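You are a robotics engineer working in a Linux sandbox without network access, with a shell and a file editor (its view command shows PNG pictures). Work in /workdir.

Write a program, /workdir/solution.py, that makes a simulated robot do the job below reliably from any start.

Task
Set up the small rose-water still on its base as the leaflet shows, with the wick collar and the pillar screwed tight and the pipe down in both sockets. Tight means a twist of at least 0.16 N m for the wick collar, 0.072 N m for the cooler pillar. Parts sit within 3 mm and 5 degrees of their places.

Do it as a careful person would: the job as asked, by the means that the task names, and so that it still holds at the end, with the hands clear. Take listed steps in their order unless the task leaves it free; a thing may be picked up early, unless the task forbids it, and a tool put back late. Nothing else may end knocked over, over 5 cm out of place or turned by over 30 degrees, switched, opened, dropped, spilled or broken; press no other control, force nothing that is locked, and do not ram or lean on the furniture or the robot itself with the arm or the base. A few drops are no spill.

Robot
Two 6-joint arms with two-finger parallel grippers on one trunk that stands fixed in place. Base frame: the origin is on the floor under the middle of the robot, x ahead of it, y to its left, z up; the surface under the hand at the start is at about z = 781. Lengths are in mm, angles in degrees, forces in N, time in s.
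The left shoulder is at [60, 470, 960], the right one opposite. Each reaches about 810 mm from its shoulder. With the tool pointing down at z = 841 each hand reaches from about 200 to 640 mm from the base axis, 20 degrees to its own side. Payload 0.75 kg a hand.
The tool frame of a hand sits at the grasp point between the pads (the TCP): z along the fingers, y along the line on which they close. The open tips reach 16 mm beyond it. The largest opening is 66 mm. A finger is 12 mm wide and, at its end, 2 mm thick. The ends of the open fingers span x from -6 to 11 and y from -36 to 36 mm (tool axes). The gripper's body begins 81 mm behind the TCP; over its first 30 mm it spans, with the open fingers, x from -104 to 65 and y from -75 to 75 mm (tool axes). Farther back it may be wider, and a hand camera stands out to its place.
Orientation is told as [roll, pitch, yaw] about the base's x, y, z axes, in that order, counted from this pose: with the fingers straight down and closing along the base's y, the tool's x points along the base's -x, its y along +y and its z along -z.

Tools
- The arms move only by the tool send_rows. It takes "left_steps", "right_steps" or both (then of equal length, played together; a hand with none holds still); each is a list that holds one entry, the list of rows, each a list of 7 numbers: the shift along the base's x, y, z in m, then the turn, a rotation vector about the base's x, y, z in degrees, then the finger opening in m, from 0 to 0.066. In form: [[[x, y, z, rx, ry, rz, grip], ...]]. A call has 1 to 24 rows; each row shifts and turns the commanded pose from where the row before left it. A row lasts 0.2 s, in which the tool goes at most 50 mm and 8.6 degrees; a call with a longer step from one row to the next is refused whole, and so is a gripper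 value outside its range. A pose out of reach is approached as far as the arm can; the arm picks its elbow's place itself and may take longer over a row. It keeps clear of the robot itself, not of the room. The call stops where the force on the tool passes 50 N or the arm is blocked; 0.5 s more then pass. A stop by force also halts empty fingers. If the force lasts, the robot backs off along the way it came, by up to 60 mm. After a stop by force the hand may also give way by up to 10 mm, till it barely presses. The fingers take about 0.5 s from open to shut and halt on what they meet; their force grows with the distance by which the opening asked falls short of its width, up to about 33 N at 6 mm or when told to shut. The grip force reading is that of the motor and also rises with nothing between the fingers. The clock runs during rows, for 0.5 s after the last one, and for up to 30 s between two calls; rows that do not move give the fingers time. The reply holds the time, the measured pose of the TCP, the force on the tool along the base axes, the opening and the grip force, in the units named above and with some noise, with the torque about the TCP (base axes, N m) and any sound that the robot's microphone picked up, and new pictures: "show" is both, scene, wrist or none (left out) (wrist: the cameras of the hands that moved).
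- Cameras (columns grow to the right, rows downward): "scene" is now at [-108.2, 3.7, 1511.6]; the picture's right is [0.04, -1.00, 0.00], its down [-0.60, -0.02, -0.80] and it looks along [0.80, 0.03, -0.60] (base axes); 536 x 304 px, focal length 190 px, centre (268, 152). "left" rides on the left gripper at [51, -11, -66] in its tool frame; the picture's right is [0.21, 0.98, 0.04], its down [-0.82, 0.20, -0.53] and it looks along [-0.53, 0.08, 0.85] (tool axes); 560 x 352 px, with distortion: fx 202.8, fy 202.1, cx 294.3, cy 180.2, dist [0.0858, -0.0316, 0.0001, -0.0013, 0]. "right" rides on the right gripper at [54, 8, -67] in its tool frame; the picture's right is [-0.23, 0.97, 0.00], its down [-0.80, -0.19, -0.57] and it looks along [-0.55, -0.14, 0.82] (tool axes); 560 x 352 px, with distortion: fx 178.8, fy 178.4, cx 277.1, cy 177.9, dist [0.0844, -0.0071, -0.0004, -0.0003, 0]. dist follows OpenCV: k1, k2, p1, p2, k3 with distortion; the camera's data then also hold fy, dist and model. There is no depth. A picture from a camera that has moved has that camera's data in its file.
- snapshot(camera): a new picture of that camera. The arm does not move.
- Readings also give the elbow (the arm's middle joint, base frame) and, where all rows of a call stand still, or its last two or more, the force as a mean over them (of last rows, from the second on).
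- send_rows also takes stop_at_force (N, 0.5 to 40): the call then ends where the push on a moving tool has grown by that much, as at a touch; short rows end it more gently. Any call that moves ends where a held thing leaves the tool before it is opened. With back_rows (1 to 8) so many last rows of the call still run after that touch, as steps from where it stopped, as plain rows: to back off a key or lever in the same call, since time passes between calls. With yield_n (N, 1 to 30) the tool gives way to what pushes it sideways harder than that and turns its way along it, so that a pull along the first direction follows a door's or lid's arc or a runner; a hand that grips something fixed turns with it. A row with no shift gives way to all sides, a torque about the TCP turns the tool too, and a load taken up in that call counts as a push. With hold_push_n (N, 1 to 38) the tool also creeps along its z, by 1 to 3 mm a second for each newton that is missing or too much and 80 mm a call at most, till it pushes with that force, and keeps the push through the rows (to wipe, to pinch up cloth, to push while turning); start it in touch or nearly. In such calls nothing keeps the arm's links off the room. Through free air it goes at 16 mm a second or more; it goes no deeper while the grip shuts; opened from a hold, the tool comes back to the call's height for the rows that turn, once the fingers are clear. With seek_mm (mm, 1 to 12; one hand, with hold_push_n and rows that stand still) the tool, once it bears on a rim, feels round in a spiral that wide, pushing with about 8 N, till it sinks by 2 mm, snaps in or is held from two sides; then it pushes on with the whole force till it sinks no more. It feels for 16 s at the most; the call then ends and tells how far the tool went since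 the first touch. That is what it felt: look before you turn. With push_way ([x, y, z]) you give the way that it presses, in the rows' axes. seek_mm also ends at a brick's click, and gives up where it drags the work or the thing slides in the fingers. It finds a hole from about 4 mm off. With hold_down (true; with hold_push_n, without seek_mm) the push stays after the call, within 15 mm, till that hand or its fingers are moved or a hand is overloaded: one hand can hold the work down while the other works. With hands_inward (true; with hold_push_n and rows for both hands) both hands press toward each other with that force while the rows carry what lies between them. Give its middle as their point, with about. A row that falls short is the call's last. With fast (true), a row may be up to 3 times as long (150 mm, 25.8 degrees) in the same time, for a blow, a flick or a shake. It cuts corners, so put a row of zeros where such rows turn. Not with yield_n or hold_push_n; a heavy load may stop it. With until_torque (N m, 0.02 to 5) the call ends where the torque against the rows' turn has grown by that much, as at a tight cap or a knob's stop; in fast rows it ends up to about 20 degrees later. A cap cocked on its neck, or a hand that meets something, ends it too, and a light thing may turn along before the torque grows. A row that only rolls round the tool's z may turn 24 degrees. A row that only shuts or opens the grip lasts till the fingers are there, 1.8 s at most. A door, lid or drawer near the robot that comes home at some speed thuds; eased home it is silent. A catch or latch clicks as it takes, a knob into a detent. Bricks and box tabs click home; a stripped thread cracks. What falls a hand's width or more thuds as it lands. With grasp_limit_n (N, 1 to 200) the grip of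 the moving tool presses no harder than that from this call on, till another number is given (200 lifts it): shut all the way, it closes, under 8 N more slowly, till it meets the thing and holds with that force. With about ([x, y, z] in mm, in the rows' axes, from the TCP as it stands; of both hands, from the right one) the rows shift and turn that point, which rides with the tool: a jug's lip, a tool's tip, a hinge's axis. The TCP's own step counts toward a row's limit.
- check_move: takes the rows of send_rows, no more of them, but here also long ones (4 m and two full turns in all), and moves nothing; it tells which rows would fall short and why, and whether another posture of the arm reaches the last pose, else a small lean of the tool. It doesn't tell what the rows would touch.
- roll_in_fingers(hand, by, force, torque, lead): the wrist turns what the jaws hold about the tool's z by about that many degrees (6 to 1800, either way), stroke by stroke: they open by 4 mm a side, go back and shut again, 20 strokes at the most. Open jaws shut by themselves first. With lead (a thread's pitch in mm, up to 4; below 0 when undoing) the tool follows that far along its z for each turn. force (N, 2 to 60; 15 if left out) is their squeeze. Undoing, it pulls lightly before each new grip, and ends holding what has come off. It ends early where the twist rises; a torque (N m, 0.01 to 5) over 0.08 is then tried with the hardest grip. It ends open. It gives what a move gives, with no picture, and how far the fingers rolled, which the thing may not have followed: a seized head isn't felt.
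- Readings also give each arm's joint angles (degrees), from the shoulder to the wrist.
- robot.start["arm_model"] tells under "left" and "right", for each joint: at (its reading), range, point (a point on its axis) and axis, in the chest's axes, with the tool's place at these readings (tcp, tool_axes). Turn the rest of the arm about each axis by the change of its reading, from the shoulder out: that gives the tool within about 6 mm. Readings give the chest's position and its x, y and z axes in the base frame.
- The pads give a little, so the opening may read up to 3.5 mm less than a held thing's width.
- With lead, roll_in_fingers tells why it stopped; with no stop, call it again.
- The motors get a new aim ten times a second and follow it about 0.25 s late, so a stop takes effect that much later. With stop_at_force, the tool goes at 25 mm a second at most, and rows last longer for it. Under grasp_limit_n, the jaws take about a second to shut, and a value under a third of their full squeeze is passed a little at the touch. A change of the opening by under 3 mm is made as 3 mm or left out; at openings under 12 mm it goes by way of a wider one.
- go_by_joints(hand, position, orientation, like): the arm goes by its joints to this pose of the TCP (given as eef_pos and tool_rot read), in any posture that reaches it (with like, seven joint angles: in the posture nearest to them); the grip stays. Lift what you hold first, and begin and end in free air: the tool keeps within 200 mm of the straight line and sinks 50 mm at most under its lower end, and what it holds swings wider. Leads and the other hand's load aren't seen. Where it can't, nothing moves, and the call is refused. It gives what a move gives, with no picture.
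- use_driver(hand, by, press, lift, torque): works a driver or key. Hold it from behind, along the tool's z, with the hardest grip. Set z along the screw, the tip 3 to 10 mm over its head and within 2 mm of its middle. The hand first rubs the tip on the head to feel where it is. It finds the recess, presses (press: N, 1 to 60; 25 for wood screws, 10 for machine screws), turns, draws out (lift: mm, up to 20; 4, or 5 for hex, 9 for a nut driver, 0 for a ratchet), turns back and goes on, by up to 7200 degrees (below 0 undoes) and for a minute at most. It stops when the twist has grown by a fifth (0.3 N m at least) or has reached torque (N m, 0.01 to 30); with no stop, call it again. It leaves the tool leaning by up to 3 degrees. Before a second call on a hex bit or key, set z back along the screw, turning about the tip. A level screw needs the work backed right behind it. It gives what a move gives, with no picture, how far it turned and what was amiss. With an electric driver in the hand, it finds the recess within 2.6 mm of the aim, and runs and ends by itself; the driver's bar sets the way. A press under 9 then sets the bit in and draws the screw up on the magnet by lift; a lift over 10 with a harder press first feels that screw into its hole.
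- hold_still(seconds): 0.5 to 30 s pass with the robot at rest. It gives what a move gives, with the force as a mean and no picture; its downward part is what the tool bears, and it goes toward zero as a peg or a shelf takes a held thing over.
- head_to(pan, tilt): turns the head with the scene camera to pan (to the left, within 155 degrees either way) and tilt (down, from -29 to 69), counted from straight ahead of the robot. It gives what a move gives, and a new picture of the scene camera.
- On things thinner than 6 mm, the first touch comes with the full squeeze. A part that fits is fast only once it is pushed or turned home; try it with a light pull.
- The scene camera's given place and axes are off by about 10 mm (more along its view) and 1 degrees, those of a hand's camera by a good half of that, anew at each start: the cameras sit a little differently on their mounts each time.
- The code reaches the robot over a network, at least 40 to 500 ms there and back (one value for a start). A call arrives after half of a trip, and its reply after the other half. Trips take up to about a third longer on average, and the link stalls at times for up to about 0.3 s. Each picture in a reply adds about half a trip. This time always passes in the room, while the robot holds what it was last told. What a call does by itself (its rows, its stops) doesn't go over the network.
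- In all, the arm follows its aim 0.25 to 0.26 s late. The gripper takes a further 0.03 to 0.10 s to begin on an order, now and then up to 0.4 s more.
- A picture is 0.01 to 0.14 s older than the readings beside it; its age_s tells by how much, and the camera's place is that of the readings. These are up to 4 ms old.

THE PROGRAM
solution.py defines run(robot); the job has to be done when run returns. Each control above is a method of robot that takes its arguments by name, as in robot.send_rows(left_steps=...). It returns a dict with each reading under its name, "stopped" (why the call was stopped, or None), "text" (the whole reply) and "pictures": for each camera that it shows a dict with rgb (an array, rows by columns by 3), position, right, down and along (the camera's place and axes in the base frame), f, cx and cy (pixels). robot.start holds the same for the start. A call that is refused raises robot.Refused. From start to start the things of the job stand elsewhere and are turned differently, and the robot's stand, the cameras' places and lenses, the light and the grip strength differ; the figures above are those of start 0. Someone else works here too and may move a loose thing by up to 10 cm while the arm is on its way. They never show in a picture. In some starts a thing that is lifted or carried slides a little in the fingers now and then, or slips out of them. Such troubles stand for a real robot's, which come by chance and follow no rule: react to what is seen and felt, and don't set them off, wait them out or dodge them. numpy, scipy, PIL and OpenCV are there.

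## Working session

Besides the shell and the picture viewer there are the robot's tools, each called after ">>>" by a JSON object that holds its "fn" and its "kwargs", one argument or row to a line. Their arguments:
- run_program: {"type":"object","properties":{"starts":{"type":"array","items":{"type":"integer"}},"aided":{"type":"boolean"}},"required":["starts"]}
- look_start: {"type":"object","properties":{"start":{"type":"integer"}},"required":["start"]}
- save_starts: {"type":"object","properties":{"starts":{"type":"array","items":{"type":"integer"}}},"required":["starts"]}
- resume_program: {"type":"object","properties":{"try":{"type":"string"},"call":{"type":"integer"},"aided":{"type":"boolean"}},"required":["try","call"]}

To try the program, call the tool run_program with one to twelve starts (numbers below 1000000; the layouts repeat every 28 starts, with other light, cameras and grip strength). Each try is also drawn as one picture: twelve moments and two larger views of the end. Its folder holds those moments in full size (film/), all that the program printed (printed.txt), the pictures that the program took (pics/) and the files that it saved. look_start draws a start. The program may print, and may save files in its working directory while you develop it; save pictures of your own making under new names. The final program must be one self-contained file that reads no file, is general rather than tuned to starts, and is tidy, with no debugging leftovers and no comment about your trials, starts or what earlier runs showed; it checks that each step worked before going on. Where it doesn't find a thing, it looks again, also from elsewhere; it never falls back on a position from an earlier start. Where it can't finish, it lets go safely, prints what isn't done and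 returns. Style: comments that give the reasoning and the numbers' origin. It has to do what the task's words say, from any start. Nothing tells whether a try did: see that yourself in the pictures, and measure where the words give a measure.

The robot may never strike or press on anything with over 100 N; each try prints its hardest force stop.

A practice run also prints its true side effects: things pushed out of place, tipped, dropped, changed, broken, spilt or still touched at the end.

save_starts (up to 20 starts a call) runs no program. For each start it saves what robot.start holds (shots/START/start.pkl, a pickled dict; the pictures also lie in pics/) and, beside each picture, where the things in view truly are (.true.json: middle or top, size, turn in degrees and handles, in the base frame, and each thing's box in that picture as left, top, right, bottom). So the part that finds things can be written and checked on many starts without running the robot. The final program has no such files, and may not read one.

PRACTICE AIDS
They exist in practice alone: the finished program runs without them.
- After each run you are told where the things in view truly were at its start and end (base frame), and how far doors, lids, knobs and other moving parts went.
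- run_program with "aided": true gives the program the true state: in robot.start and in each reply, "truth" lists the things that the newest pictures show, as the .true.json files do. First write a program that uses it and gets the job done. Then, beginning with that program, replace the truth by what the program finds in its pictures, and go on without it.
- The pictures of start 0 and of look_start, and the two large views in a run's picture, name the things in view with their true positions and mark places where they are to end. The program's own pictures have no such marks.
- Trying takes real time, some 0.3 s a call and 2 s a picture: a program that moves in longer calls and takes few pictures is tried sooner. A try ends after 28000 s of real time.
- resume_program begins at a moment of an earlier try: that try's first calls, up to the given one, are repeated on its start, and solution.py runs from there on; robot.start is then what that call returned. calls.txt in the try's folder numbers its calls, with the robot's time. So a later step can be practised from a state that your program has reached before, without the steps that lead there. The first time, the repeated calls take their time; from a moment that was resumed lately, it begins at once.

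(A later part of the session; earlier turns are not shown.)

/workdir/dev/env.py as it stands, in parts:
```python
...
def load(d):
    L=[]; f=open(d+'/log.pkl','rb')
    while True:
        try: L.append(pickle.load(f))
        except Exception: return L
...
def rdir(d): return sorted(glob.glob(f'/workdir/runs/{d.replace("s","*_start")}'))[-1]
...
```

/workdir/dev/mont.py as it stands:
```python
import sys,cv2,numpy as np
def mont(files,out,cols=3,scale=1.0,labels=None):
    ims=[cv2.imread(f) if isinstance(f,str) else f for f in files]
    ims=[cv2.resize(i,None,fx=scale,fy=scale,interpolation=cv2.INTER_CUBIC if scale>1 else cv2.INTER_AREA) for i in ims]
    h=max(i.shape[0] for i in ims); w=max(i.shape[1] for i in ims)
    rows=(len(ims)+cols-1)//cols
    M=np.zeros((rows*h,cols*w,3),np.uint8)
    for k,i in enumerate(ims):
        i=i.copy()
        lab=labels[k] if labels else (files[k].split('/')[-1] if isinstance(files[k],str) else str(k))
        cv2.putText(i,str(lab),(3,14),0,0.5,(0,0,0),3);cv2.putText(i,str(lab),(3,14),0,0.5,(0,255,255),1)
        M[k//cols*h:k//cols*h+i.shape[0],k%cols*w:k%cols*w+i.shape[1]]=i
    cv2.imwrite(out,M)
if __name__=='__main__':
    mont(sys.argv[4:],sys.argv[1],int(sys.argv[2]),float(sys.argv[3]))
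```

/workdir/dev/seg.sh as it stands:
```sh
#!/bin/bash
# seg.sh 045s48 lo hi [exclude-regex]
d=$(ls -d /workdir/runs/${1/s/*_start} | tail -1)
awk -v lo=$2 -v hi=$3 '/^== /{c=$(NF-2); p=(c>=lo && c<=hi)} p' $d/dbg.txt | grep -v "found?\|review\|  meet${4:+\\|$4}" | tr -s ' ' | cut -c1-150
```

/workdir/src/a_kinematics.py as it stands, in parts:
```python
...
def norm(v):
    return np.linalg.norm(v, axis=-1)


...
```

```bash
cd /workdir && cat src/h_plan.py
```

```text
# ======================================================================================
# Planning holds
# ======================================================================================

BEARINGS = np.arange(0.0, 360.0, 10.0)
SLACK = 14.0        # how much wider than a part the fingers open round it
HANDOVER = 14.0     # what passing a part to the other hand costs, in the units of strain()
RELAY = 28.0        # and what it costs to stand it on the table for the other hand
MASSES = {"pot": 0.6, "ring": 0.55, "drum": 0.45, "head": 0.4}      # in kg, by how the shoulder sags; the rest is light
BETWEEN = np.array([395.0, 0.0])      # a spot that both hands reach with ease


class Grip:
    """A round section of a part that the pads can take: its width, the height down to which the fingertips
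    may go, and how far they pass its axis. The frame's z is the section's axis."""

    def __init__(self, width, low, beyond, frame=np.eye(4), aside=0.0, tilts=(0, 70), cost=0.0):
        self.width, self.low, self.beyond, self.frame, self.aside, self.cost = width, low, beyond, frame, aside, cost
        self.tilts = np.outer([1, -1], np.arange(tilts[0], tilts[1] + 1, 5.0)).ravel()

    def tools(self, scale):
        """The tool's poses in the part's frame, for each tilt all the bearings."""
        bearing, tilt = (x.ravel() for x in np.meshgrid(BEARINGS, self.tilts))
        lean = np.radians(np.abs(tilt))
        height = scale * self.low + np.maximum(self.beyond * np.cos(lean) + 3.5 * np.sin(lean), 5)    # tips are 7 wide
        return (pose(scale * self.frame[:3, 3], self.frame[:3, :3] @ about(2, bearing))
                @ pose(np.multiply.outer(height, UP) + [0, scale * self.aside, 0], about(1, -tilt) @ TOOL_DOWN)
                @ pose(self.beyond * UP - np.where(tilt[:, None] == 0, PAD * UP, PAD)))


UPSIDE_DOWN = pose(rot=about(0, 180))
GRIPS = {
    "base": [Grip(3.5, BASE_TOP + 2.5, 5, pose([*BURNER_WELL, 0]), side * 52.5, (0, 55)) for side in (-1, 1)],   # its brass rim
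    "burner": [Grip(50, 10.5, 9, tilts=(0, 90)), Grip(50, -15, 9, UPSIDE_DOWN, tilts=(55, 90)),
               Grip(28.6, 28, 8, cost=3)],       # its neck, or later the collar on it
    "collar": [Grip(28.6, 2.5, 8), Grip(28.6, -11, 8, UPSIDE_DOWN)],
    "ring": [Grip(4, low, 10, frame, side * 46.8, (0, 60), cost)
             for side in (-1, 1) for low, frame, cost in ((51, np.eye(4), 0), (57, np.eye(4), 3), (-15, UPSIDE_DOWN, 0))],
    "pot": [Grip(56, 69.5, 10, tilts=(0, 80))],
    "basket": [Grip(11.2, 47, 8), Grip(41.4, -20, 8, UPSIDE_DOWN, tilts=(50, 90), cost=3)],
    "head": [Grip(21.4, 65.5, 10), Grip(45.4, -8.5, 6, UPSIDE_DOWN, cost=5)],
    "pillar": [Grip(16.6, 100, 12, tilts=(0, 90)), Grip(16.6, 60, 12, tilts=(50, 90)),
               Grip(16.6, 70, 4, tilts=(50, 120), cost=8)],
    "bottle": [Grip(40, 24, 11, tilts=(0, 90)), Grip(21, 61, 9, cost=4), Grip(40, -20, 11, UPSIDE_DOWN)],
    "funnel": [Grip(41.4, 28, 9, tilts=(0, 90)), Grip(11.8, -14, 8, UPSIDE_DOWN, tilts=(0, 80)),
               Grip(41.4, -39, 6, UPSIDE_DOWN, tilts=(20, 115), cost=5)]
              + [Grip(1.5, 30, 8, aside=side * 20.2, cost=12) for side in (-1, 1)],       # its wall
    "drum": [Grip(21.4, 73, 9), Grip(56, 40, 12, tilts=(0, 90), cost=2)],
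    # The pipe is taken deep between the pads, since one that slides to the fingertips is squeezed out. Only where it lies
    # on the table do the tips have to serve.
    "pipe": [Grip(17.4, low, beyond, pose([0, 0, PIPE_HEIGHT], about(1, 90)), tilts=(40, 140), cost=cost)
             for low, beyond, cost in ((-7, 18, 0), (-22, 16, 5), (9, 16, 4), (-22, 10, 11), (12, 10, 10), (-15, 5, 18), (5, 5, 18))],
}


def strain(q):
    """How awkward a posture is: a stretched elbow, a straight or twisted wrist and joints near their ends count."""
    over = np.maximum(np.stack([52 - q[..., 2], 35 - q[..., 4], q[..., 4] - 105, q[..., 1] - 55,
                                (np.abs(q[..., 3]) - 25) / 4, (np.abs(q[..., 5]) - 60) / 8], -1), 0)
    return np.where(within_limits(q), (over ** 2).sum(-1) / 60, np.inf)


def burden(q, load):
    """What the moment on the shoulder costs. With the masses of the arm itself, it lifts 1.34 kg m but not 1.37."""
    elbow, wrist, tool = forward("right", q * [0, 1, 1, 1, 1, 1])
    levers = (np.stack([elbow, wrist, tool[..., :3, 3]], -2) - shoulder("right"))[..., 0] / 1000
    return (np.maximum(levers @ [0.87, 0.83, 0.44 + MASSES.get(load and load.name, 0.1)] - 1.25, 0) / 0.02) ** 2


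def stand_off(tool, distance=55.0, rise=0.5):
    """The tool drawn back and up, along the faces of its pads."""
    return tool @ pose(distance * unit(rise * tool[..., 2, :3] * [1, 0, 1] - UP))


def swung(hold, angles, pitch=0.0):
    """The tool's poses in a part's frame as it screws about the part's axis."""
    return pose(np.multiply.outer(angles, UP) * pitch / 360, about(2, angles)) @ hold


def tool_costs(room, tools, widths, lift=0.0, rise=0.5):
    """The cost of each pose of a tool that has to open there, draw back, and go straight up by `lift`."""
    q = room.arm.joints_for(np.stack([tools, moved(tools, lift * UP), stand_off(tools, 25, rise), stand_off(tools, rise=rise)]))
    costs = strain(q[:2]).mean(0) + burden(q[0], room.load)
    # A thing may turn out to lie a little otherwise, so each joint should have some degrees to spare.
    spare = np.minimum(q - JOINT_LIMITS[0], JOINT_LIMITS[1] - q).min(0) / [5, 4, 12, 5, 5, 6]
    costs += np.where(spare > 0, 20 * np.maximum(1 - spare, 0) ** 2, np.inf).sum(1)
    # The camera sees what is under a thing only from the lower side of a leaning hand.
    costs += 8 * np.maximum(tools[:, 2, 0], 0)
    for width in np.unique(widths):
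        some = np.nonzero(np.isfinite(costs) & (widths == width))[0]
        if len(some):
            balls = tool_balls(min(width + SLACK, FULL_OPENING))
            body, tips = (room.clearance(q[:, some], part, 15).min(0)
                          for part in (balls[balls[:, 2] < -10], balls[balls[:, 2] >= -10]))
            # Where the hand comes within its own error of something, it may brush that: a last resort.
            brush = np.maximum(np.maximum(3 - body, 1.5 - 3 * tips), 0)
            costs[some] += (15 - body) ** 2 / 12 + np.maximum(5 - tips, 0) + np.where(brush < 4, 20 * brush, np.inf)
    return costs


class Holds:
    """All ways to hold one thing, as flat arrays: the tool's pose in its frame, the width, a cost.
    If a hand has the thing already, that hold comes first."""

    def __init__(self, thing, holder=None):
        self.thing = thing
        kinds = [(grip.tools(thing.scale), grip.width * thing.scale, grip.cost) for grip in GRIPS[thing.name]]
        if holder:
            kinds.insert(0, (swung(holder.hold, BEARINGS), holder.gap, 0.0))
        skin, costs = cKDTree(thing.scale * thing.shape.skin), []
        for tools, width, cost in kinds:
            # The thing may touch the hand nowhere but at the pads, and the open fingers keep off what juts out of it.
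            near, wide = ((skin.query(transform(tools, balls[:, :3]), distance_upper_bound=50)[0] - balls[:, 3]).min(1)
                          for balls in (tool_balls(width + 6), tool_balls(width + SLACK)))
            jutting = wide.reshape(-1, len(BEARINGS)).max(1).repeat(len(BEARINGS)) - wide > 2.5
            costs.append(np.where(near < 0, np.inf, cost + 10 * jutting + 2 * (1 - tools[:, 2, 2] ** 2)))
        if holder:
            costs[0][:] = 0
        self.tools, self.cost = np.vstack([kind[0] for kind in kinds]), np.concatenate(costs)
        self.widths = np.concatenate([np.full(len(tools), width) for tools, width, _ in kinds])

    def costs_at(self, room, frame, lift, any_bearing=False):
        costs = tool_costs(room, frame @ self.tools, self.widths, lift)
        return np.repeat(costs.reshape(-1, len(BEARINGS)).min(1), len(BEARINGS)) if any_bearing else costs

    def hand_balls(self, index):
        """The hand at these holds, with its fingers both shut and open."""
        widths, kind = np.unique(self.widths[index], return_inverse=True)
        balls = np.array([np.vstack([tool_balls(width), tool_balls(width + SLACK)[len(HAND_BALLS):]]) for width in widths])
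        return transform(self.tools[index], balls[kind, :, :3]), balls[0, :, 3]

    def chain(self, take, put):
        """The cheapest sequence of (arm, hold) from taking the thing to putting it, with up to two handovers.
        `take` and `put` give each arm's cost for each hold."""
        best, lowest = [], np.inf
        for count in (1, 2, 3):
            for arm in take:
                arms = [arm, arm.other, arm][:count]
                costs = np.tile(self.cost, (count, 1))
                costs[0] += take[arm]
                costs[-1] += put[arms[-1]] + (count - 1) * HANDOVER
                if costs.min(1).sum() >= lowest or any(arm.load not in (None, self.thing) for arm in arms):
                    continue
                odds = np.exp((costs.min(1, keepdims=True) - costs) / 8)
                tries = np.array([RANDOM.choice(len(row), 150000, p=row / row.sum()) for row in odds])
                apart = angle_between(self.tools[tries[1:], :3, 2], self.tools[tries[:-1], :3, 2])
                totals = np.take_along_axis(costs, tries, 1).sum(0) + np.maximum(120 - apart, 0).sum(0) / 4
                for some in np.split(np.argsort(totals + RANDOM.uniform(0, 4, len(totals)))[:20000], 100):
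                    if totals[some].mean() + 5 > lowest:
                        break
                    for first, second in zip(tries[:, some], tries[1:, some]):
                        gap = ball_gap(self.hand_balls(first), self.hand_balls(second))
                        totals[some] += np.where(gap > 4, np.maximum(12 - gap, 0), np.inf)
                    if totals[some].min() < lowest:
                        best, lowest = list(zip(arms, tries[:, some[totals[some].argmin()]])), totals[some].min()
        return best, lowest


def meeting_place(scene, thing, hands, lean):
    """A frame in the air for a thing, leaning by `lean` at the most, that suits all (arm, hold, width) of `hands`.
    It is low and well over the table, in case of a slip."""
    count = 20000
    spots = RANDOM.uniform([scene.front, -160, scene.table + 60], [scene.front + 220, 160, scene.table + 350], (count, 3))
    tilts = np.degrees(np.arccos(RANDOM.uniform(np.cos(np.radians(lean)), 1, count)))
    rots = about(2, RANDOM.uniform(0, 360, count)) @ about(1, tilts) @ about(2, RANDOM.uniform(0, 360, count))
    frames = pose(spots, rots) @ pose(-thing.scale * thing.shape.middle)
    costs = (spots[:, 2] - scene.table) / 50 + tilts / 60 + np.maximum(scene.front + 70 - spots[:, 0], 0) / 20
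    some = np.argsort(costs + sum(strain(arm.joints_for(frames @ tool)) for arm, tool, _ in hands))[:800]
    frames, costs = frames[some], costs[some]
    for arm, tool, width in hands:
        room = Room(scene, arm, thing, PARKED)
        costs += tool_costs(room, frames @ tool, width, rise=0)
        alive = np.isfinite(costs)
        if not alive.any():
            raise Failure(f"the hands can meet nowhere with the {thing.name}")
        balls = np.vstack([tool_balls(width), load_balls(thing, thing.frame @ tool)])
        costs[alive] += 40 - room.clearance(arm.joints_for(frames[alive] @ tool), balls, 40)
    dbg("  meet", costs.min().round(1), spots[some][costs.argmin()].round(), tilts[some][costs.argmin()].round())
    return frames[costs.argmin()], costs.min()


def allowed_lean(thing):
    """Vessels with something in them stay about upright."""
    return 35 if thing.name in ("burner", "pot", "basket") and thing.frame[2, 2] > 0.75 else 180


def plan_passage(scene, arms, thing, put):
    """The list of (arm, hold, width) by which a thing gets into a hold for which put(holds, room) gives a low cost."""
    holder = next((arm for arm in arms if arm.load is thing), None)
    holds = Holds(thing, holder)
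    rooms = {arm: Room(scene, arm, thing, PARKED) for arm in arms}
    if holder:
        take = {arm: np.full(len(holds.cost), np.inf) for arm in arms}
        take[holder][0] = 0
    else:
        take = {arm: holds.costs_at(rooms[arm], thing.frame, 40) for arm in arms}
    put = {arm: put(holds, rooms[arm]) for arm in arms}
    best, lowest = None, np.inf
    for attempt in range(10):
        links, cost = holds.chain(take, put)
        hands = [(arm, holds.tools[index], holds.widths[index]) for arm, index in links]
        with suppress(Failure):
            cost += sum(meeting_place(scene, thing, pair, allowed_lean(thing))[1] for pair in zip(hands, hands[1:]))
            if cost < lowest:
                best, lowest = hands, cost
        if len(links) < 2 or lowest < 45 + 20 * attempt:
            break
        # The next attempt is steered toward other tilts.
        for _, index in links:
            holds.cost += 3 * (norm(holds.tools[:, 2, :3] - holds.tools[index, 2, :3]) < 0.25)
    if best is None:
        raise NoPlan(f"no hand can bring the {thing.name} to its place")
    dbg(thing.name, round(lowest, 1), [(a.hand, round(w), round(angle_between(t[:3, 2], -UP))) for a, t, w in best])
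    return best


def best_stroke(costs):
    """For each row of holds the run of bearings that gives the longest clockwise stroke for its strain.
    Returns, by the hold that a stroke starts at, its price and its length."""
    rows, spans = costs.reshape(-1, len(BEARINGS)), np.arange(2, 25)
    worst = np.maximum.accumulate([np.roll(rows, k, 1).ravel() for k in range(spans[-1] + 1)])
    prices = worst[spans] + 150 / spans[:, None]
    return prices.min(0), BEARINGS[spans[prices.argmin(0)]]


def plan_strokes(scene, arms, thing, rise):
    """The arm, the hold at which its strokes begin, the width there, and the length of a stroke."""
    holds, plans = Holds(thing), []
    for arm in arms:
        room = Room(scene, arm, thing, None if arm.other.load else PARKED)
        costs = np.maximum(*(tool_costs(room, thing.frame @ pose(-sunk * UP) @ holds.tools, holds.widths, rise=rise)
                             for sunk in (0, max(scene.misfit(thing.name)[1], 0))))
        # In the air the part can be turned to the hand, which then only has to roll.
        prices, spans = best_stroke(costs + holds.cost * (1 if rise else 20))
        index = prices.argmin()
        plans.append((prices[index], arm, holds.tools[index], holds.widths[index], spans[index]))
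    price, *plan = min(plans, key=lambda plan: plan[0])
    dbg("  strokes", round(price, 1), plan[0].hand, angle_between(plan[1][:3, 2], -UP).round(), plan[1][2, 3].round(), plan[3])
    if not np.isfinite(price):
        raise Failure(f"no hand has room to turn the {thing.name}")
    return plan


def hold_like(arm, width, tilt, leeway=40):
    """Costs for plan_passage() that ask for this arm (or any), a section of about this width, and about this tilt."""
    return lambda holds, room: np.where((arm in (None, room.arm)) & (np.abs(holds.widths - width) < 12),
                                        (angle_between(holds.tools[:, :3, 2], -UP) - tilt) ** 2 / leeway, np.inf)


def direct_cost(scene, arm, thing, put):
    """What it costs one arm to take a thing with a hold that also serves put()."""
    holds, room = Holds(thing), Room(scene, arm, thing, PARKED)
    return (holds.cost + holds.costs_at(room, thing.frame, 40) + put(holds, room)).min()


def hold_for(frame, lift):
    """Costs for plan_passage() that ask for a hold with which the thing can be let down into this frame."""
    return lambda holds, room: holds.costs_at(room, frame, lift, holds.thing.shape.round)


def resting_places(scene, thing):
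    """Frames in which a thing can rest clear of the others, and their costs. Upright and between the arms is best.
    The last resort is to put it down as it is, and let it tip over."""
    count = 25000
    stances = np.array([thing.frame[:3, :3]] + [np.eye(3)] * 4 * (thing.name not in HOLE_DEPTHS) + lying_turns(thing.shape))
    kind = RANDOM.integers(len(stances), size=count)
    edges = thing.scale * (thing.shape.edge - thing.shape.middle) @ np.swapaxes(stances, 1, 2)
    radii, heights = norm(edges[..., :2]).max(1)[kind], -edges[..., 2].min(1)[kind]
    spots = RANDOM.normal(BETWEEN, np.outer(RANDOM.uniform(1, 2.2, count), [60, 120]))
    low, high = (scene.ground(spots, side * (radii + 5)) for side in (-1, 1))
    skins = np.vstack([other.at(other.shape.skin) for other in scene.others(thing) if not other.root.carrier])
    taken = np.vstack([scene.clutter, skins[skins[:, 2] > scene.ground(skins[:, :2], 1)[:, 2] + 3]])
    free = ((low[:, 2] == high[:, 2]) & (cKDTree(taken[:, :2]).query(spots)[0] > radii + 12)
            & (outside(ConvexHull(scene.corners()), spots) < -radii))       # only there the table is known to be
    costs = 200 * (kind == 0) + 40 * (stances[kind, 2, 2] < 0.99) + norm(spots - BETWEEN) / 5
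    frames = pose(high + np.outer(heights, UP), about(2, RANDOM.uniform(0, 360, count)) @ stances[kind])
    return frames[free][:4000] @ pose(-thing.scale * thing.shape.middle), costs[free][:4000]


def vantage(scene, arm, tool, mouth):
    """A pose near that of `tool` from which the camera sees the mouth of a seat past the fingers and their load."""
    shifts = RANDOM.uniform([-100, -100, 0], [100, 100, 70], (200, 3)) * np.linspace(0, 1, 200)[:, None] ** 0.5
    tools, load = moved(tool, shifts), arm.load
    rim = transform(mouth, about(2, BEARINGS[::3]) @ [25, 0, 0])
    # Fingers and load keep their places in the picture, so the last picture tells what they would hide.
    points = transform(arm.view.tool @ inverse(tools), rim).reshape(-1, 3)
    triangles = transform(arm.view.tool @ load.local, load.scale * load.shape.triangles)
    seen = (arm.view.sees(points) & ~hidden(arm.view.eye, points, triangles)).reshape(len(tools), -1).mean(1)
    q = arm.joints_for(tools)
    costs = strain(q) + burden(q, load) + norm(shifts) / 10 - 40 * seen
    alive = np.isfinite(costs)
    if alive.any():
        costs[alive] -= 4 * Room(scene, arm).clearance(q[alive], hand_and_load(arm))
    dbg("   vantage", shifts[costs.argmin()].round(), seen[0].round(1), seen[costs.argmin()].round(1))
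    return tools[costs.argmin()]


def lookouts(scene, arm, points, axis, eyes):
    """Postures, best first, that give the camera a near and clear view of some points, from another side than these eyes."""
    count, middle = 25000, points.mean(0)
    # Heights show best from the side; the rim of a seat hides least from above.
    bearings, slopes, rolls, distances, squints = RANDOM.uniform([0, 25, 0, 110, -15], [360, 95, 360, 330, 30], (count, 5)).T
    cameras = (pose(middle, about(2, bearings) @ about(1, 180 + slopes) @ about(2, rolls))
               @ pose(-np.outer(distances, UP), about(0, -squints)))
    q, ways = arm.joints_for(cameras @ inverse(arm.view.frame) @ arm.view.tool), cameras[:, :3, 3] - middle
    seen = arm.view.sees(transform(arm.view.frame @ inverse(cameras), points))
    apart = np.min([angle_between(ways, eye - middle) for eye in eyes], 0)
    # A long thing that is seen end on shows as little as one that is far away.
    remoteness = norm(points.std(0)) / norm(unit(points - cameras[:, None, :3, 3]).std(1))
    costs = (remoteness / 12 + np.maximum(70 - apart, 0) / 2.5 + np.abs(angle_between(ways, axis) - 62) / 4
             - 80 * seen.mean(1) + strain(q) / 4)
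    room, order = Room(scene, arm), np.argsort(costs)[:np.isfinite(costs).sum()]
    batches = (batch[room.clearance(q[batch], tool_balls(arm.opening), 40) > 35] for batch in np.array_split(order, 12))
    some = list(islice(chain.from_iterable(batches), 250))
    triangles = np.vstack([other.at(other.shape.triangles) for other in scene.others(None) if other.carrier]
                          + [np.zeros((0, 3, 3))])
    centres, radii = arm_balls(arm.other, arm.other.q, tool_balls(arm.other.gap))

    def screened(eye):
        return np.mean(hidden(eye, points, triangles) | behind_balls(eye, points, centres, radii + 4))

    return q[sorted(some, key=lambda k: costs[k] + 60 * screened(cameras[k, :3, 3]))]


def far_reach(base, frames):
    """By how much the stud and the burner's well lie too far from the shoulders on their sides, with the base in these
    frames. At 700 mm a hand can turn the pillar by 80 degrees a stroke, at 760 mm hardly at all."""
    stud, well = (transform(frames, base.scale * np.array([[*spot, 0]]))[..., 0, :2] for spot in (STUD, BURNER_WELL))
    near_stud, near_well = (shoulder(hand)[:2] for hand in HANDS[::1 if base.frame[1, 0] > 0 else -1])
    return np.maximum(norm(stud - near_stud) - 700, norm(well - near_well) - 670)


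def nearer_place(scene):
    """A frame for the base that is easier to reach. It stays well within the 50 mm and 30 degrees that are allowed."""
    base, count = scene.things["base"], 1500
    shifts = about(2, RANDOM.uniform(0, 360, count))[..., 0] * np.linspace(0, 1, count)[:, None] ** 0.5 * 32
    yaws = RANDOM.uniform(-14, 14, count) * (np.arange(count) > 0)
    frames = moved(base.frame, shifts) @ pose(rot=about(2, yaws))
    rim = np.clip(about(2, np.arange(0, 360, 3)) @ [200, 0, 0], [*-BASE_HALF, 10], [*BASE_HALF, 10])
    rims = transform(frames, base.scale * rim)
    skins = cKDTree(np.vstack([scene.clutter] + [other.at(other.shape.skin[::5]) for other in scene.others(base)]))
    gaps = np.min([skins.query(rims, distance_upper_bound=40)[0] - 25] + [board.distance(rims) for board in scene.boards], 0)
    costs = np.maximum(far_reach(base, frames), 0) + norm(shifts) / 8 + np.abs(yaws) / 3
    return frames[np.where(gaps.min(1) >= min(gaps[0].min(), 6), costs, np.inf).argmin()]
```

```bash
cd /workdir; cd dev && cat > sl.py <<'E'
from env import *
for d in sys.argv[1:]:
    L=load(rdir(d)); prev={'left':66,'right':66}; pf={'left':0,'right':0}
    for i,(n,a,r) in enumerate(L):
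        if r.get('left_finger_gap') is None: continue
        for h in ('left','right'):
            g,f=r[h+'_finger_gap'],r[h+'_grip_force']
            if pf[h]>10 and f>10 and g<prev[h]-2.0 and prev[h]>1:
                nxt=[ (round(L[k][2].get(h+'_finger_gap'),1)) for k in range(i+1,min(i+8,len(L))) if L[k][2].get(h+'_finger_gap') is not None]
                p=np.array(r[h+'_eef_pos'])
                near=sorted([(round(float(np.linalg.norm(np.array(t['centre'])-p))),t['name'],t.get('tilt')) for t in r.get('truth') or [] if 'centre' in t])[:1]
                print(d,i,h,prev[h],'->',g,nxt,'z',p[2],near,(r.get('stopped') or '')[:50],r.get('heard'))
            prev[h],pf[h]=g,f
E
python3 sl.py 045s30 045s45 045s48 045s60 045s80 046s101 046s103 049s119 050s130 055s234 2>&1 | cut -c1-220
```

```text
045s30 89 right 18.3 -> 0.0 [0.0, 0.0, 0.0, 0.0, 0.0] z 956.5 [(139, 'stove ring', 0)] stopped in row 8 (right hand): the held thing left thud
045s45 800 left 21.6 -> 0.0 [0.0, 0.0, 65.8, 65.8, 65.8] z 924.6 [(83, 'cooler drum', 0)] stopped in row 8 (left hand): the held thing left  None
045s48 553 right 28.2 -> 0.0 [0.0, 0.0, 0.0, 0.0, 0.0] z 1119.1 [(334, 'still base', 0)] stopped in row 6 (right hand): the held thing left thud, thud, thud
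045s60 1040 left 16.7 -> 11.8 [5.6, 5.6, 5.6, 66.0, 66.0, 66.0] z 839.3 [(69, 'kitchen scale tare button', None)]  None
045s60 1042 left 11.8 -> 5.6 [5.6, 5.6, 66.0, 66.0, 66.0, 66.0] z 1025.5 [(73, 'kitchen scale tare button', None)]  None
045s80 423 right 10.6 -> 0.0 [0.0, 0.0, 0.0, 0.0, 0.0] z 889.2 [(101, 'petal basket', 83)] stopped in row 11 (right hand): the held thing lef None
046s101 752 left 22.5 -> 0.0 [0.0, 0.0, 66.0, 66.0, 66.0] z 980.1 [(170, 'cooler drum', 0)] stopped in row 5 (left hand): the held thing left  None
046s103 390 left 10.6 -> 0.0 [0.0, 0.0, 65.8, 65.8, 65.8] z 1000.7 [(173, 'petal basket', 0)] stopped in row 6 (left hand): the held thing left  None
049s119 788 right 21.8 -> 0.0 [0.0, 0.0, 0.0, 0.0, 0.0] z 917.9 [(88, 'cooler drum', 0)] stopped in row 8 (right hand): the held thing left None
050s130 91 right 27.8 -> 6.5 [6.5, 6.5, 6.5, 6.5, 6.5] z 838.9 [(27, 'wick collar', 0)] stopped in row 6 (right hand): the held thing left None
050s130 484 left 55.7 -> 0.0 [0.0, 0.0, 65.8, 65.8, 65.8] z 914.3 [(76, 'still pot', 0)] stopped in row 9 (left hand): the held thing left  None
050s130 575 left 10.3 -> 0.0 [0.0, 0.0, 66.0, 66.0, 66.0] z 880.6 [(56, 'petal basket', 0)] stopped in row 5 (left hand): the held thing left  None
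050s130 633 left 10.8 -> 0.0 [0.0, 0.0, 65.8, 65.8, 65.8] z 884.7 [(60, 'petal basket', 0)] stopped in row 6 (left hand): the held thing left  None
050s130 1154 left 54.0 -> 51.8 [51.8] z 1036.1 [(22, 'cooler drum', 2)]  None
055s234 58 right 29.1 -> 6.4 [6.4, 6.4, 6.4, 6.4, 6.4] z 845.5 [(24, 'wick collar', 1)] stopped in row 6 (right hand): the held thing left None
```

```bash
cd /workdir && dev/seg.sh 055s228 901 1090 | cut -c1-170 | head -150
```

```text
== seat pipe call 901 t 1385.8
pipe 24.8 [('left', 17, 56)]
 check pipe 0.64 483 [-0.2 -0. 0.2 -0. 0. -0.3]
 check pipe 0.63 484 [-0.1 -0.3 -0.1 0.1 -0. 0.2]
 approach [-0.4 0.5 -0.8 0.4 0.9 0.1] [9.5, -9.3, -4.2]
 grip 16.6 17.1 31.9
 inhand pipe 0.61 230 [-0.1 0.1 -0. -0.1 0.5 -0.1]
 check base 0.67 50 [ 0.5 -0.4 0.1 0. 0. -0.3]
 check base 0.66 1180 [-0.7 -0.2 -0.5 -0.1 -0. 0.6]
 check base 0.64 2620 [-0.1 0.3 -0.3 0.1 0.1 -0. ]
 sight pipe 0.61 1703 [ 0.1 -0.9 -0.5 0.4 0.6 -0.1]
 TRUE 925 pipe [-0.5 -4.3 53.9] yaw 0 tilt 2 base 479,-92,-88
 ends 40 -38
 vantage [-1. 67. 9.] 0.2 1.0
 inhand pipe 0.72 235 [ 0.3 -0.1 -0.2 0.2 0.5 0. ]
 check base 0.62 983 [ 1.1 -1.7 -0.3 0.1 0. -0.1]
 bearer head [-0. -0. 0. -0. 0. 0.]
 bearer drum [ 0.2 -0.1 -0. 0. -0. -0. ]
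 inhand pipe 0.7 237 [-0.1 -0.6 -0.2 0.5 0.2 -0.3]
 check base 0.65 954 [-0. -0.3 -0.3 0. -0.1 0.1]
 bearer head [-0. -0. 0. 0. 0. -0.]
 bearer drum [ 0. -0. -0. 0. -0. 0.]
 check base 0.69 2977 [-0.3 1. 0.5 -0.1 0. -0.1]
 route 0.56 [4. 4.]
 check base 0.58 1767 [ 0.4 -0.2 1.1 -0.2 -0.1 0.2]
 check base 0.66 1823 [-0.8 -0.5 -0.5 -0.1 0. -0.1]
 sight pipe 0.62 1065 [-0.1 -0.3 1.6 -0. -1. -0.3]
 TRUE 942 pipe [ 4.6 -1.5 26.9] yaw 1 tilt 1 base 479,-92,-88
 near pipe [ 0.64 487.27] [ 0. -0. 0.5 -0. 0. -0. ]
 near head [ 0.5 461.18] [ 0. -0.2 1. -0. 0. -0. ]
 near drum [ 0.66 1340.56] [ 0. 0.1 -0. -0. -0. -0. ]
 spot [163, 181, 183] off [ 4.1 1. 29.3 0.3 1. -0.7]
 above 8 [2.1 7.7] 1.0 [16.3, -19.0, 3.3]
 above 5 [1.4 7.6] 0.6 [-1.5, 2.9, 0.9]
 above 3.5 [0.7 4.2] 0.6 [3.2, -2.2, 4.8]
 above 2.5 [ 0.3 -0.6] 0.8 [4.6, -4.6, 4.7]
 TRUE 946 pipe [ 0.6 -2.3 12.9] yaw 1 tilt 1 base 479,-92,-88
 pivot [ 0.5 0.1 -0.4 -0.2 0.7 0. ]
 down [ 0.3 13.2] [5.9, -7.1, 5.4]
 pivot [ 1.6 -0. -1.7 -0. 2.2 0. ]
 down [1.9 9.7] [6.0, -7.7, 4.9]
 pivot [ 0.7 -0. -0.7 0.1 0.8 0. ]
 down [ 0.4 12.3] [16.3, -17.5, 2.7]
 pivot [ 0.8 0. -0.9 -0. 1.1 0. ]
 down [ 0.6 12.7] [-7.6, 7.4, -2.8]
 pivot [ 1.3 -0.1 -1.4 0.1 1.7 0. ]
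 down [ 1.4 12.2] [-7.6, 7.8, -2.5]
 pivot [ 2.3 -0. -2.7 0. 3.2 0. ]
 down [3.1 9.5] [15.1, -15.7, 2.3]
 pivot [-0. 0. 0. -0. -0. 0.]
 down [0.2 9.9] [14.2, -14.6, 3.1]
 pivot [ 0.1 -0. -0.1 0.1 0.1 0. ]
 down [ 0.4 10. ] [3.1, -1.5, 3.5]
 pivot [-0. -0. 0. 0. -0.1 0. ]
 down [0.3 9.9] [-3.3, 2.3, 2.1]
 pivot [ 2.4 0. -3.1 -0. 3.5 0. ]
 down [2.9 9.5] [-2.2, 1.2, 4.2]
 inhand pipe 0.66 232 [-0.1 0.1 0.6 -0.3 -0.4 -0.3]
 check base 0.34 598 [ 0.6 -0.2 -1.1 0.1 0. 0.5]
 bearer head [-0. -0. 0. 0. 0. 0.]
 bearer drum [ 0. -0.1 -0. 0. 0. 0. ]
 check base 0.61 3270 [-0.3 1.3 2.1 0.2 -0.2 -0.6]
 check base 0.42 2146 [-0.2 -0. 1.2 0. 0.2 0.2]
 check base 0.45 1423 [ 0.3 -0.4 -1.2 -0.1 -0. -0.1]
 sight pipe 0.63 1166 [-0.7 0.3 0.3 2.7 0.1 1.3]
 TRUE 979 pipe [-1.5 -3.3 27.9] yaw 2 tilt 4 base 479,-92,-88
 near pipe [ 0.6 467.35] [-0.2 0.1 0. -0. -0. 0. ]
 near head [ 0.61 551.79] [0.3 0.3 0.6 0. 0. 0. ]
 near drum [ 0.13 1768.71] [ 0.2 0.6 0.1 -0. 0. -0. ]
 spot [121, 181, 171] off [-1.7 -1.4 29.9 -0. 2.6 1.6]
 above 8 [ 1.3 12.1] 0.8 [3.6, -3.1, 2.9]
 above 5 [1.5 5.8] 0.6 [0.6, -2.9, 3.1]
 above 3.5 [0.8 3.3] 0.7 [1.8, -0.2, 2.4]
 above 2.5 [0.4 2.7] 0.6 [3.1, -1.7, 3.3]
 TRUE 983 pipe [ 0.6 -2.3 17.9] yaw 1 tilt 2 base 479,-92,-88
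 pivot [ 1. -0. -1.6 0.1 1.6 -0. ]
 down [ 1.7 15.7] [3.5, -3.0, 4.8]
 pivot [ 0.2 -0. -0.4 0.1 0.3 -0. ]
 down [ 1.2 14.9] [2.0, -2.6, 2.9]
 pivot [ 0. 0. -0.1 -0. 0.1 -0. ]
 down [ 0.7 13. ] [5.1, -4.6, 5.8]
 pivot [ 0.4 0. -0.6 0. 0.6 0. ]
 down [0.7 7. ] [2.4, -1.2, 1.8]
 pivot [ 0.2 0.1 -0.2 -0.1 0.3 -0. ]
 down [0.4 6. ] [3.9, -2.5, 3.6]
 pivot [ 0.6 0. -0.9 0. 0.9 0. ]
 down [0.5 4.3] [3.3, -1.3, 2.8]
 pivot [ 0.1 -0. -0.2 0. 0.2 0. ]
 down [0.1 3.8] [1.9, 0.6, 3.5]
 pivot [-0.2 -0.1 0.1 0.1 -0.2 -0. ]
 down [0.3 2.6] [1.6, 0.8, 3.6]
 pivot [ 0.1 0. -0.2 0. 0.2 -0. ]
 down [0.7 1.3] [4.0, -2.6, 4.0]
 pivot [ 0.3 0.1 -0.3 -0. 0.3 -0. ]
 down [0.7 0.4] [4.1, -2.3, 4.0]
 pivot [-1.1 -0. 1.6 -0. -1.7 0. ]
 down [2.3 0.4] [3.9, -3.0, 4.2]
 check base 0.19 701 [-0.5 0.1 -0.1 -0. -0. -0. ]
FAIL pipe the base is not where it was 1007
== recover pipe call 1007 t 1624.0
 inhand pipe 0.64 235 [-0.8 -0.6 -0.5 0.4 -0.2 -0.5]
== seat drum call 1034 t 1669.4
 check base 0.73 1445 [ 0.8 0.6 -1.3 -0.1 0. -0.2]
 check base 0.67 1641 [-0.6 -0.3 1.2 -0. 0.2 0. ]
 verify drum 0.26 1874 [0.7 1.4 0.8]
 TRUE 1038 drum [-9.1 0.7 -0.6] yaw -15 tilt 2 base 479,-92,-88
 check base 0.57 1678 [ 0.1 0.1 -0.3 0. -0.1 0.1]
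 verify drum 0.34 2877 [3.8 0.2 7.2]
 TRUE 1042 drum [-9.1 0.7 -0.6] yaw -15 tilt 2 base 479,-92,-88
 check base 0.71 1253 [ 0.1 -0.7 -0.3 -0.1 -0.1 0.5]
 verify drum 0.32 3643 [ 5.2 -1. 7.2]
 TRUE 1045 drum [-9.1 0.7 -0.6] yaw -15 tilt 2 base 479,-92,-88
pipe 76.9 [('left', 16, 69), ('right', 17, 90), ('left', 16, 69)]
 inhand pipe 0.39 223 [-1. -0.2 0.8 0.3 -1.2 0.2]
 check base 0.66 2307 [-0.5 -0.5 0.3 0.1 -0.1 -0.5]
 check base 0.87 272 [ 0.8 0.9 0.2 0. -0. -0.3]
 check base 0.56 146 [ 1.2 0.3 0.1 -0. 0. 0.2]
 sight pipe 0.57 1787 [-0. -0.7 1. 4.3 -2.9 -0.9]
 TRUE 1058 pipe [-248.5 -57.7 -63.1] yaw -35 tilt 51 base 479,-92,-88
 check pipe 0.54 457 [ 0.3 -0.4 0.4 0.3 0.8 0.4]
 check pipe 0.64 466 [ 0.1 -0.1 0.5 -0. -1. -0.4]
 approach [-0.5 -0.2 0.2 -0.6 0. -0. ] [-6.0, -13.9, 0.4]
 grip 16.8 17.1 31.8
 inhand pipe 0.62 230 [ 0.9 0.1 -1.5 -0.4 0.3 -0.8]
 inhand pipe 0.52 227 [ 0.2 0. -0.6 -0.2 -0.3 -0. ]
 check pipe 0.75 554 [-2. -0.5 0.3 -0. 1.3 0.4]
 check pipe 0.7 506 [ 1.6 0.4 -0.4 -0.3 -0.9 -0.7]
 approach [ 0.9 -0.2 -3.9 -0.3 -0.5 0.3] [2.0, -0.6, -8.7]
 grip 0.0 15.8 24.4
FAIL drum the fingers have missed the pipe 1087
== recover drum call 1087 t 1823.8
 inhand pipe 0.59 227 [-0.5 0. -0.5 0.3 -1.3 -0.1]
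 find drum [0. 0. 0. 0. 0.1 0. 0.06 0.1 ]
```

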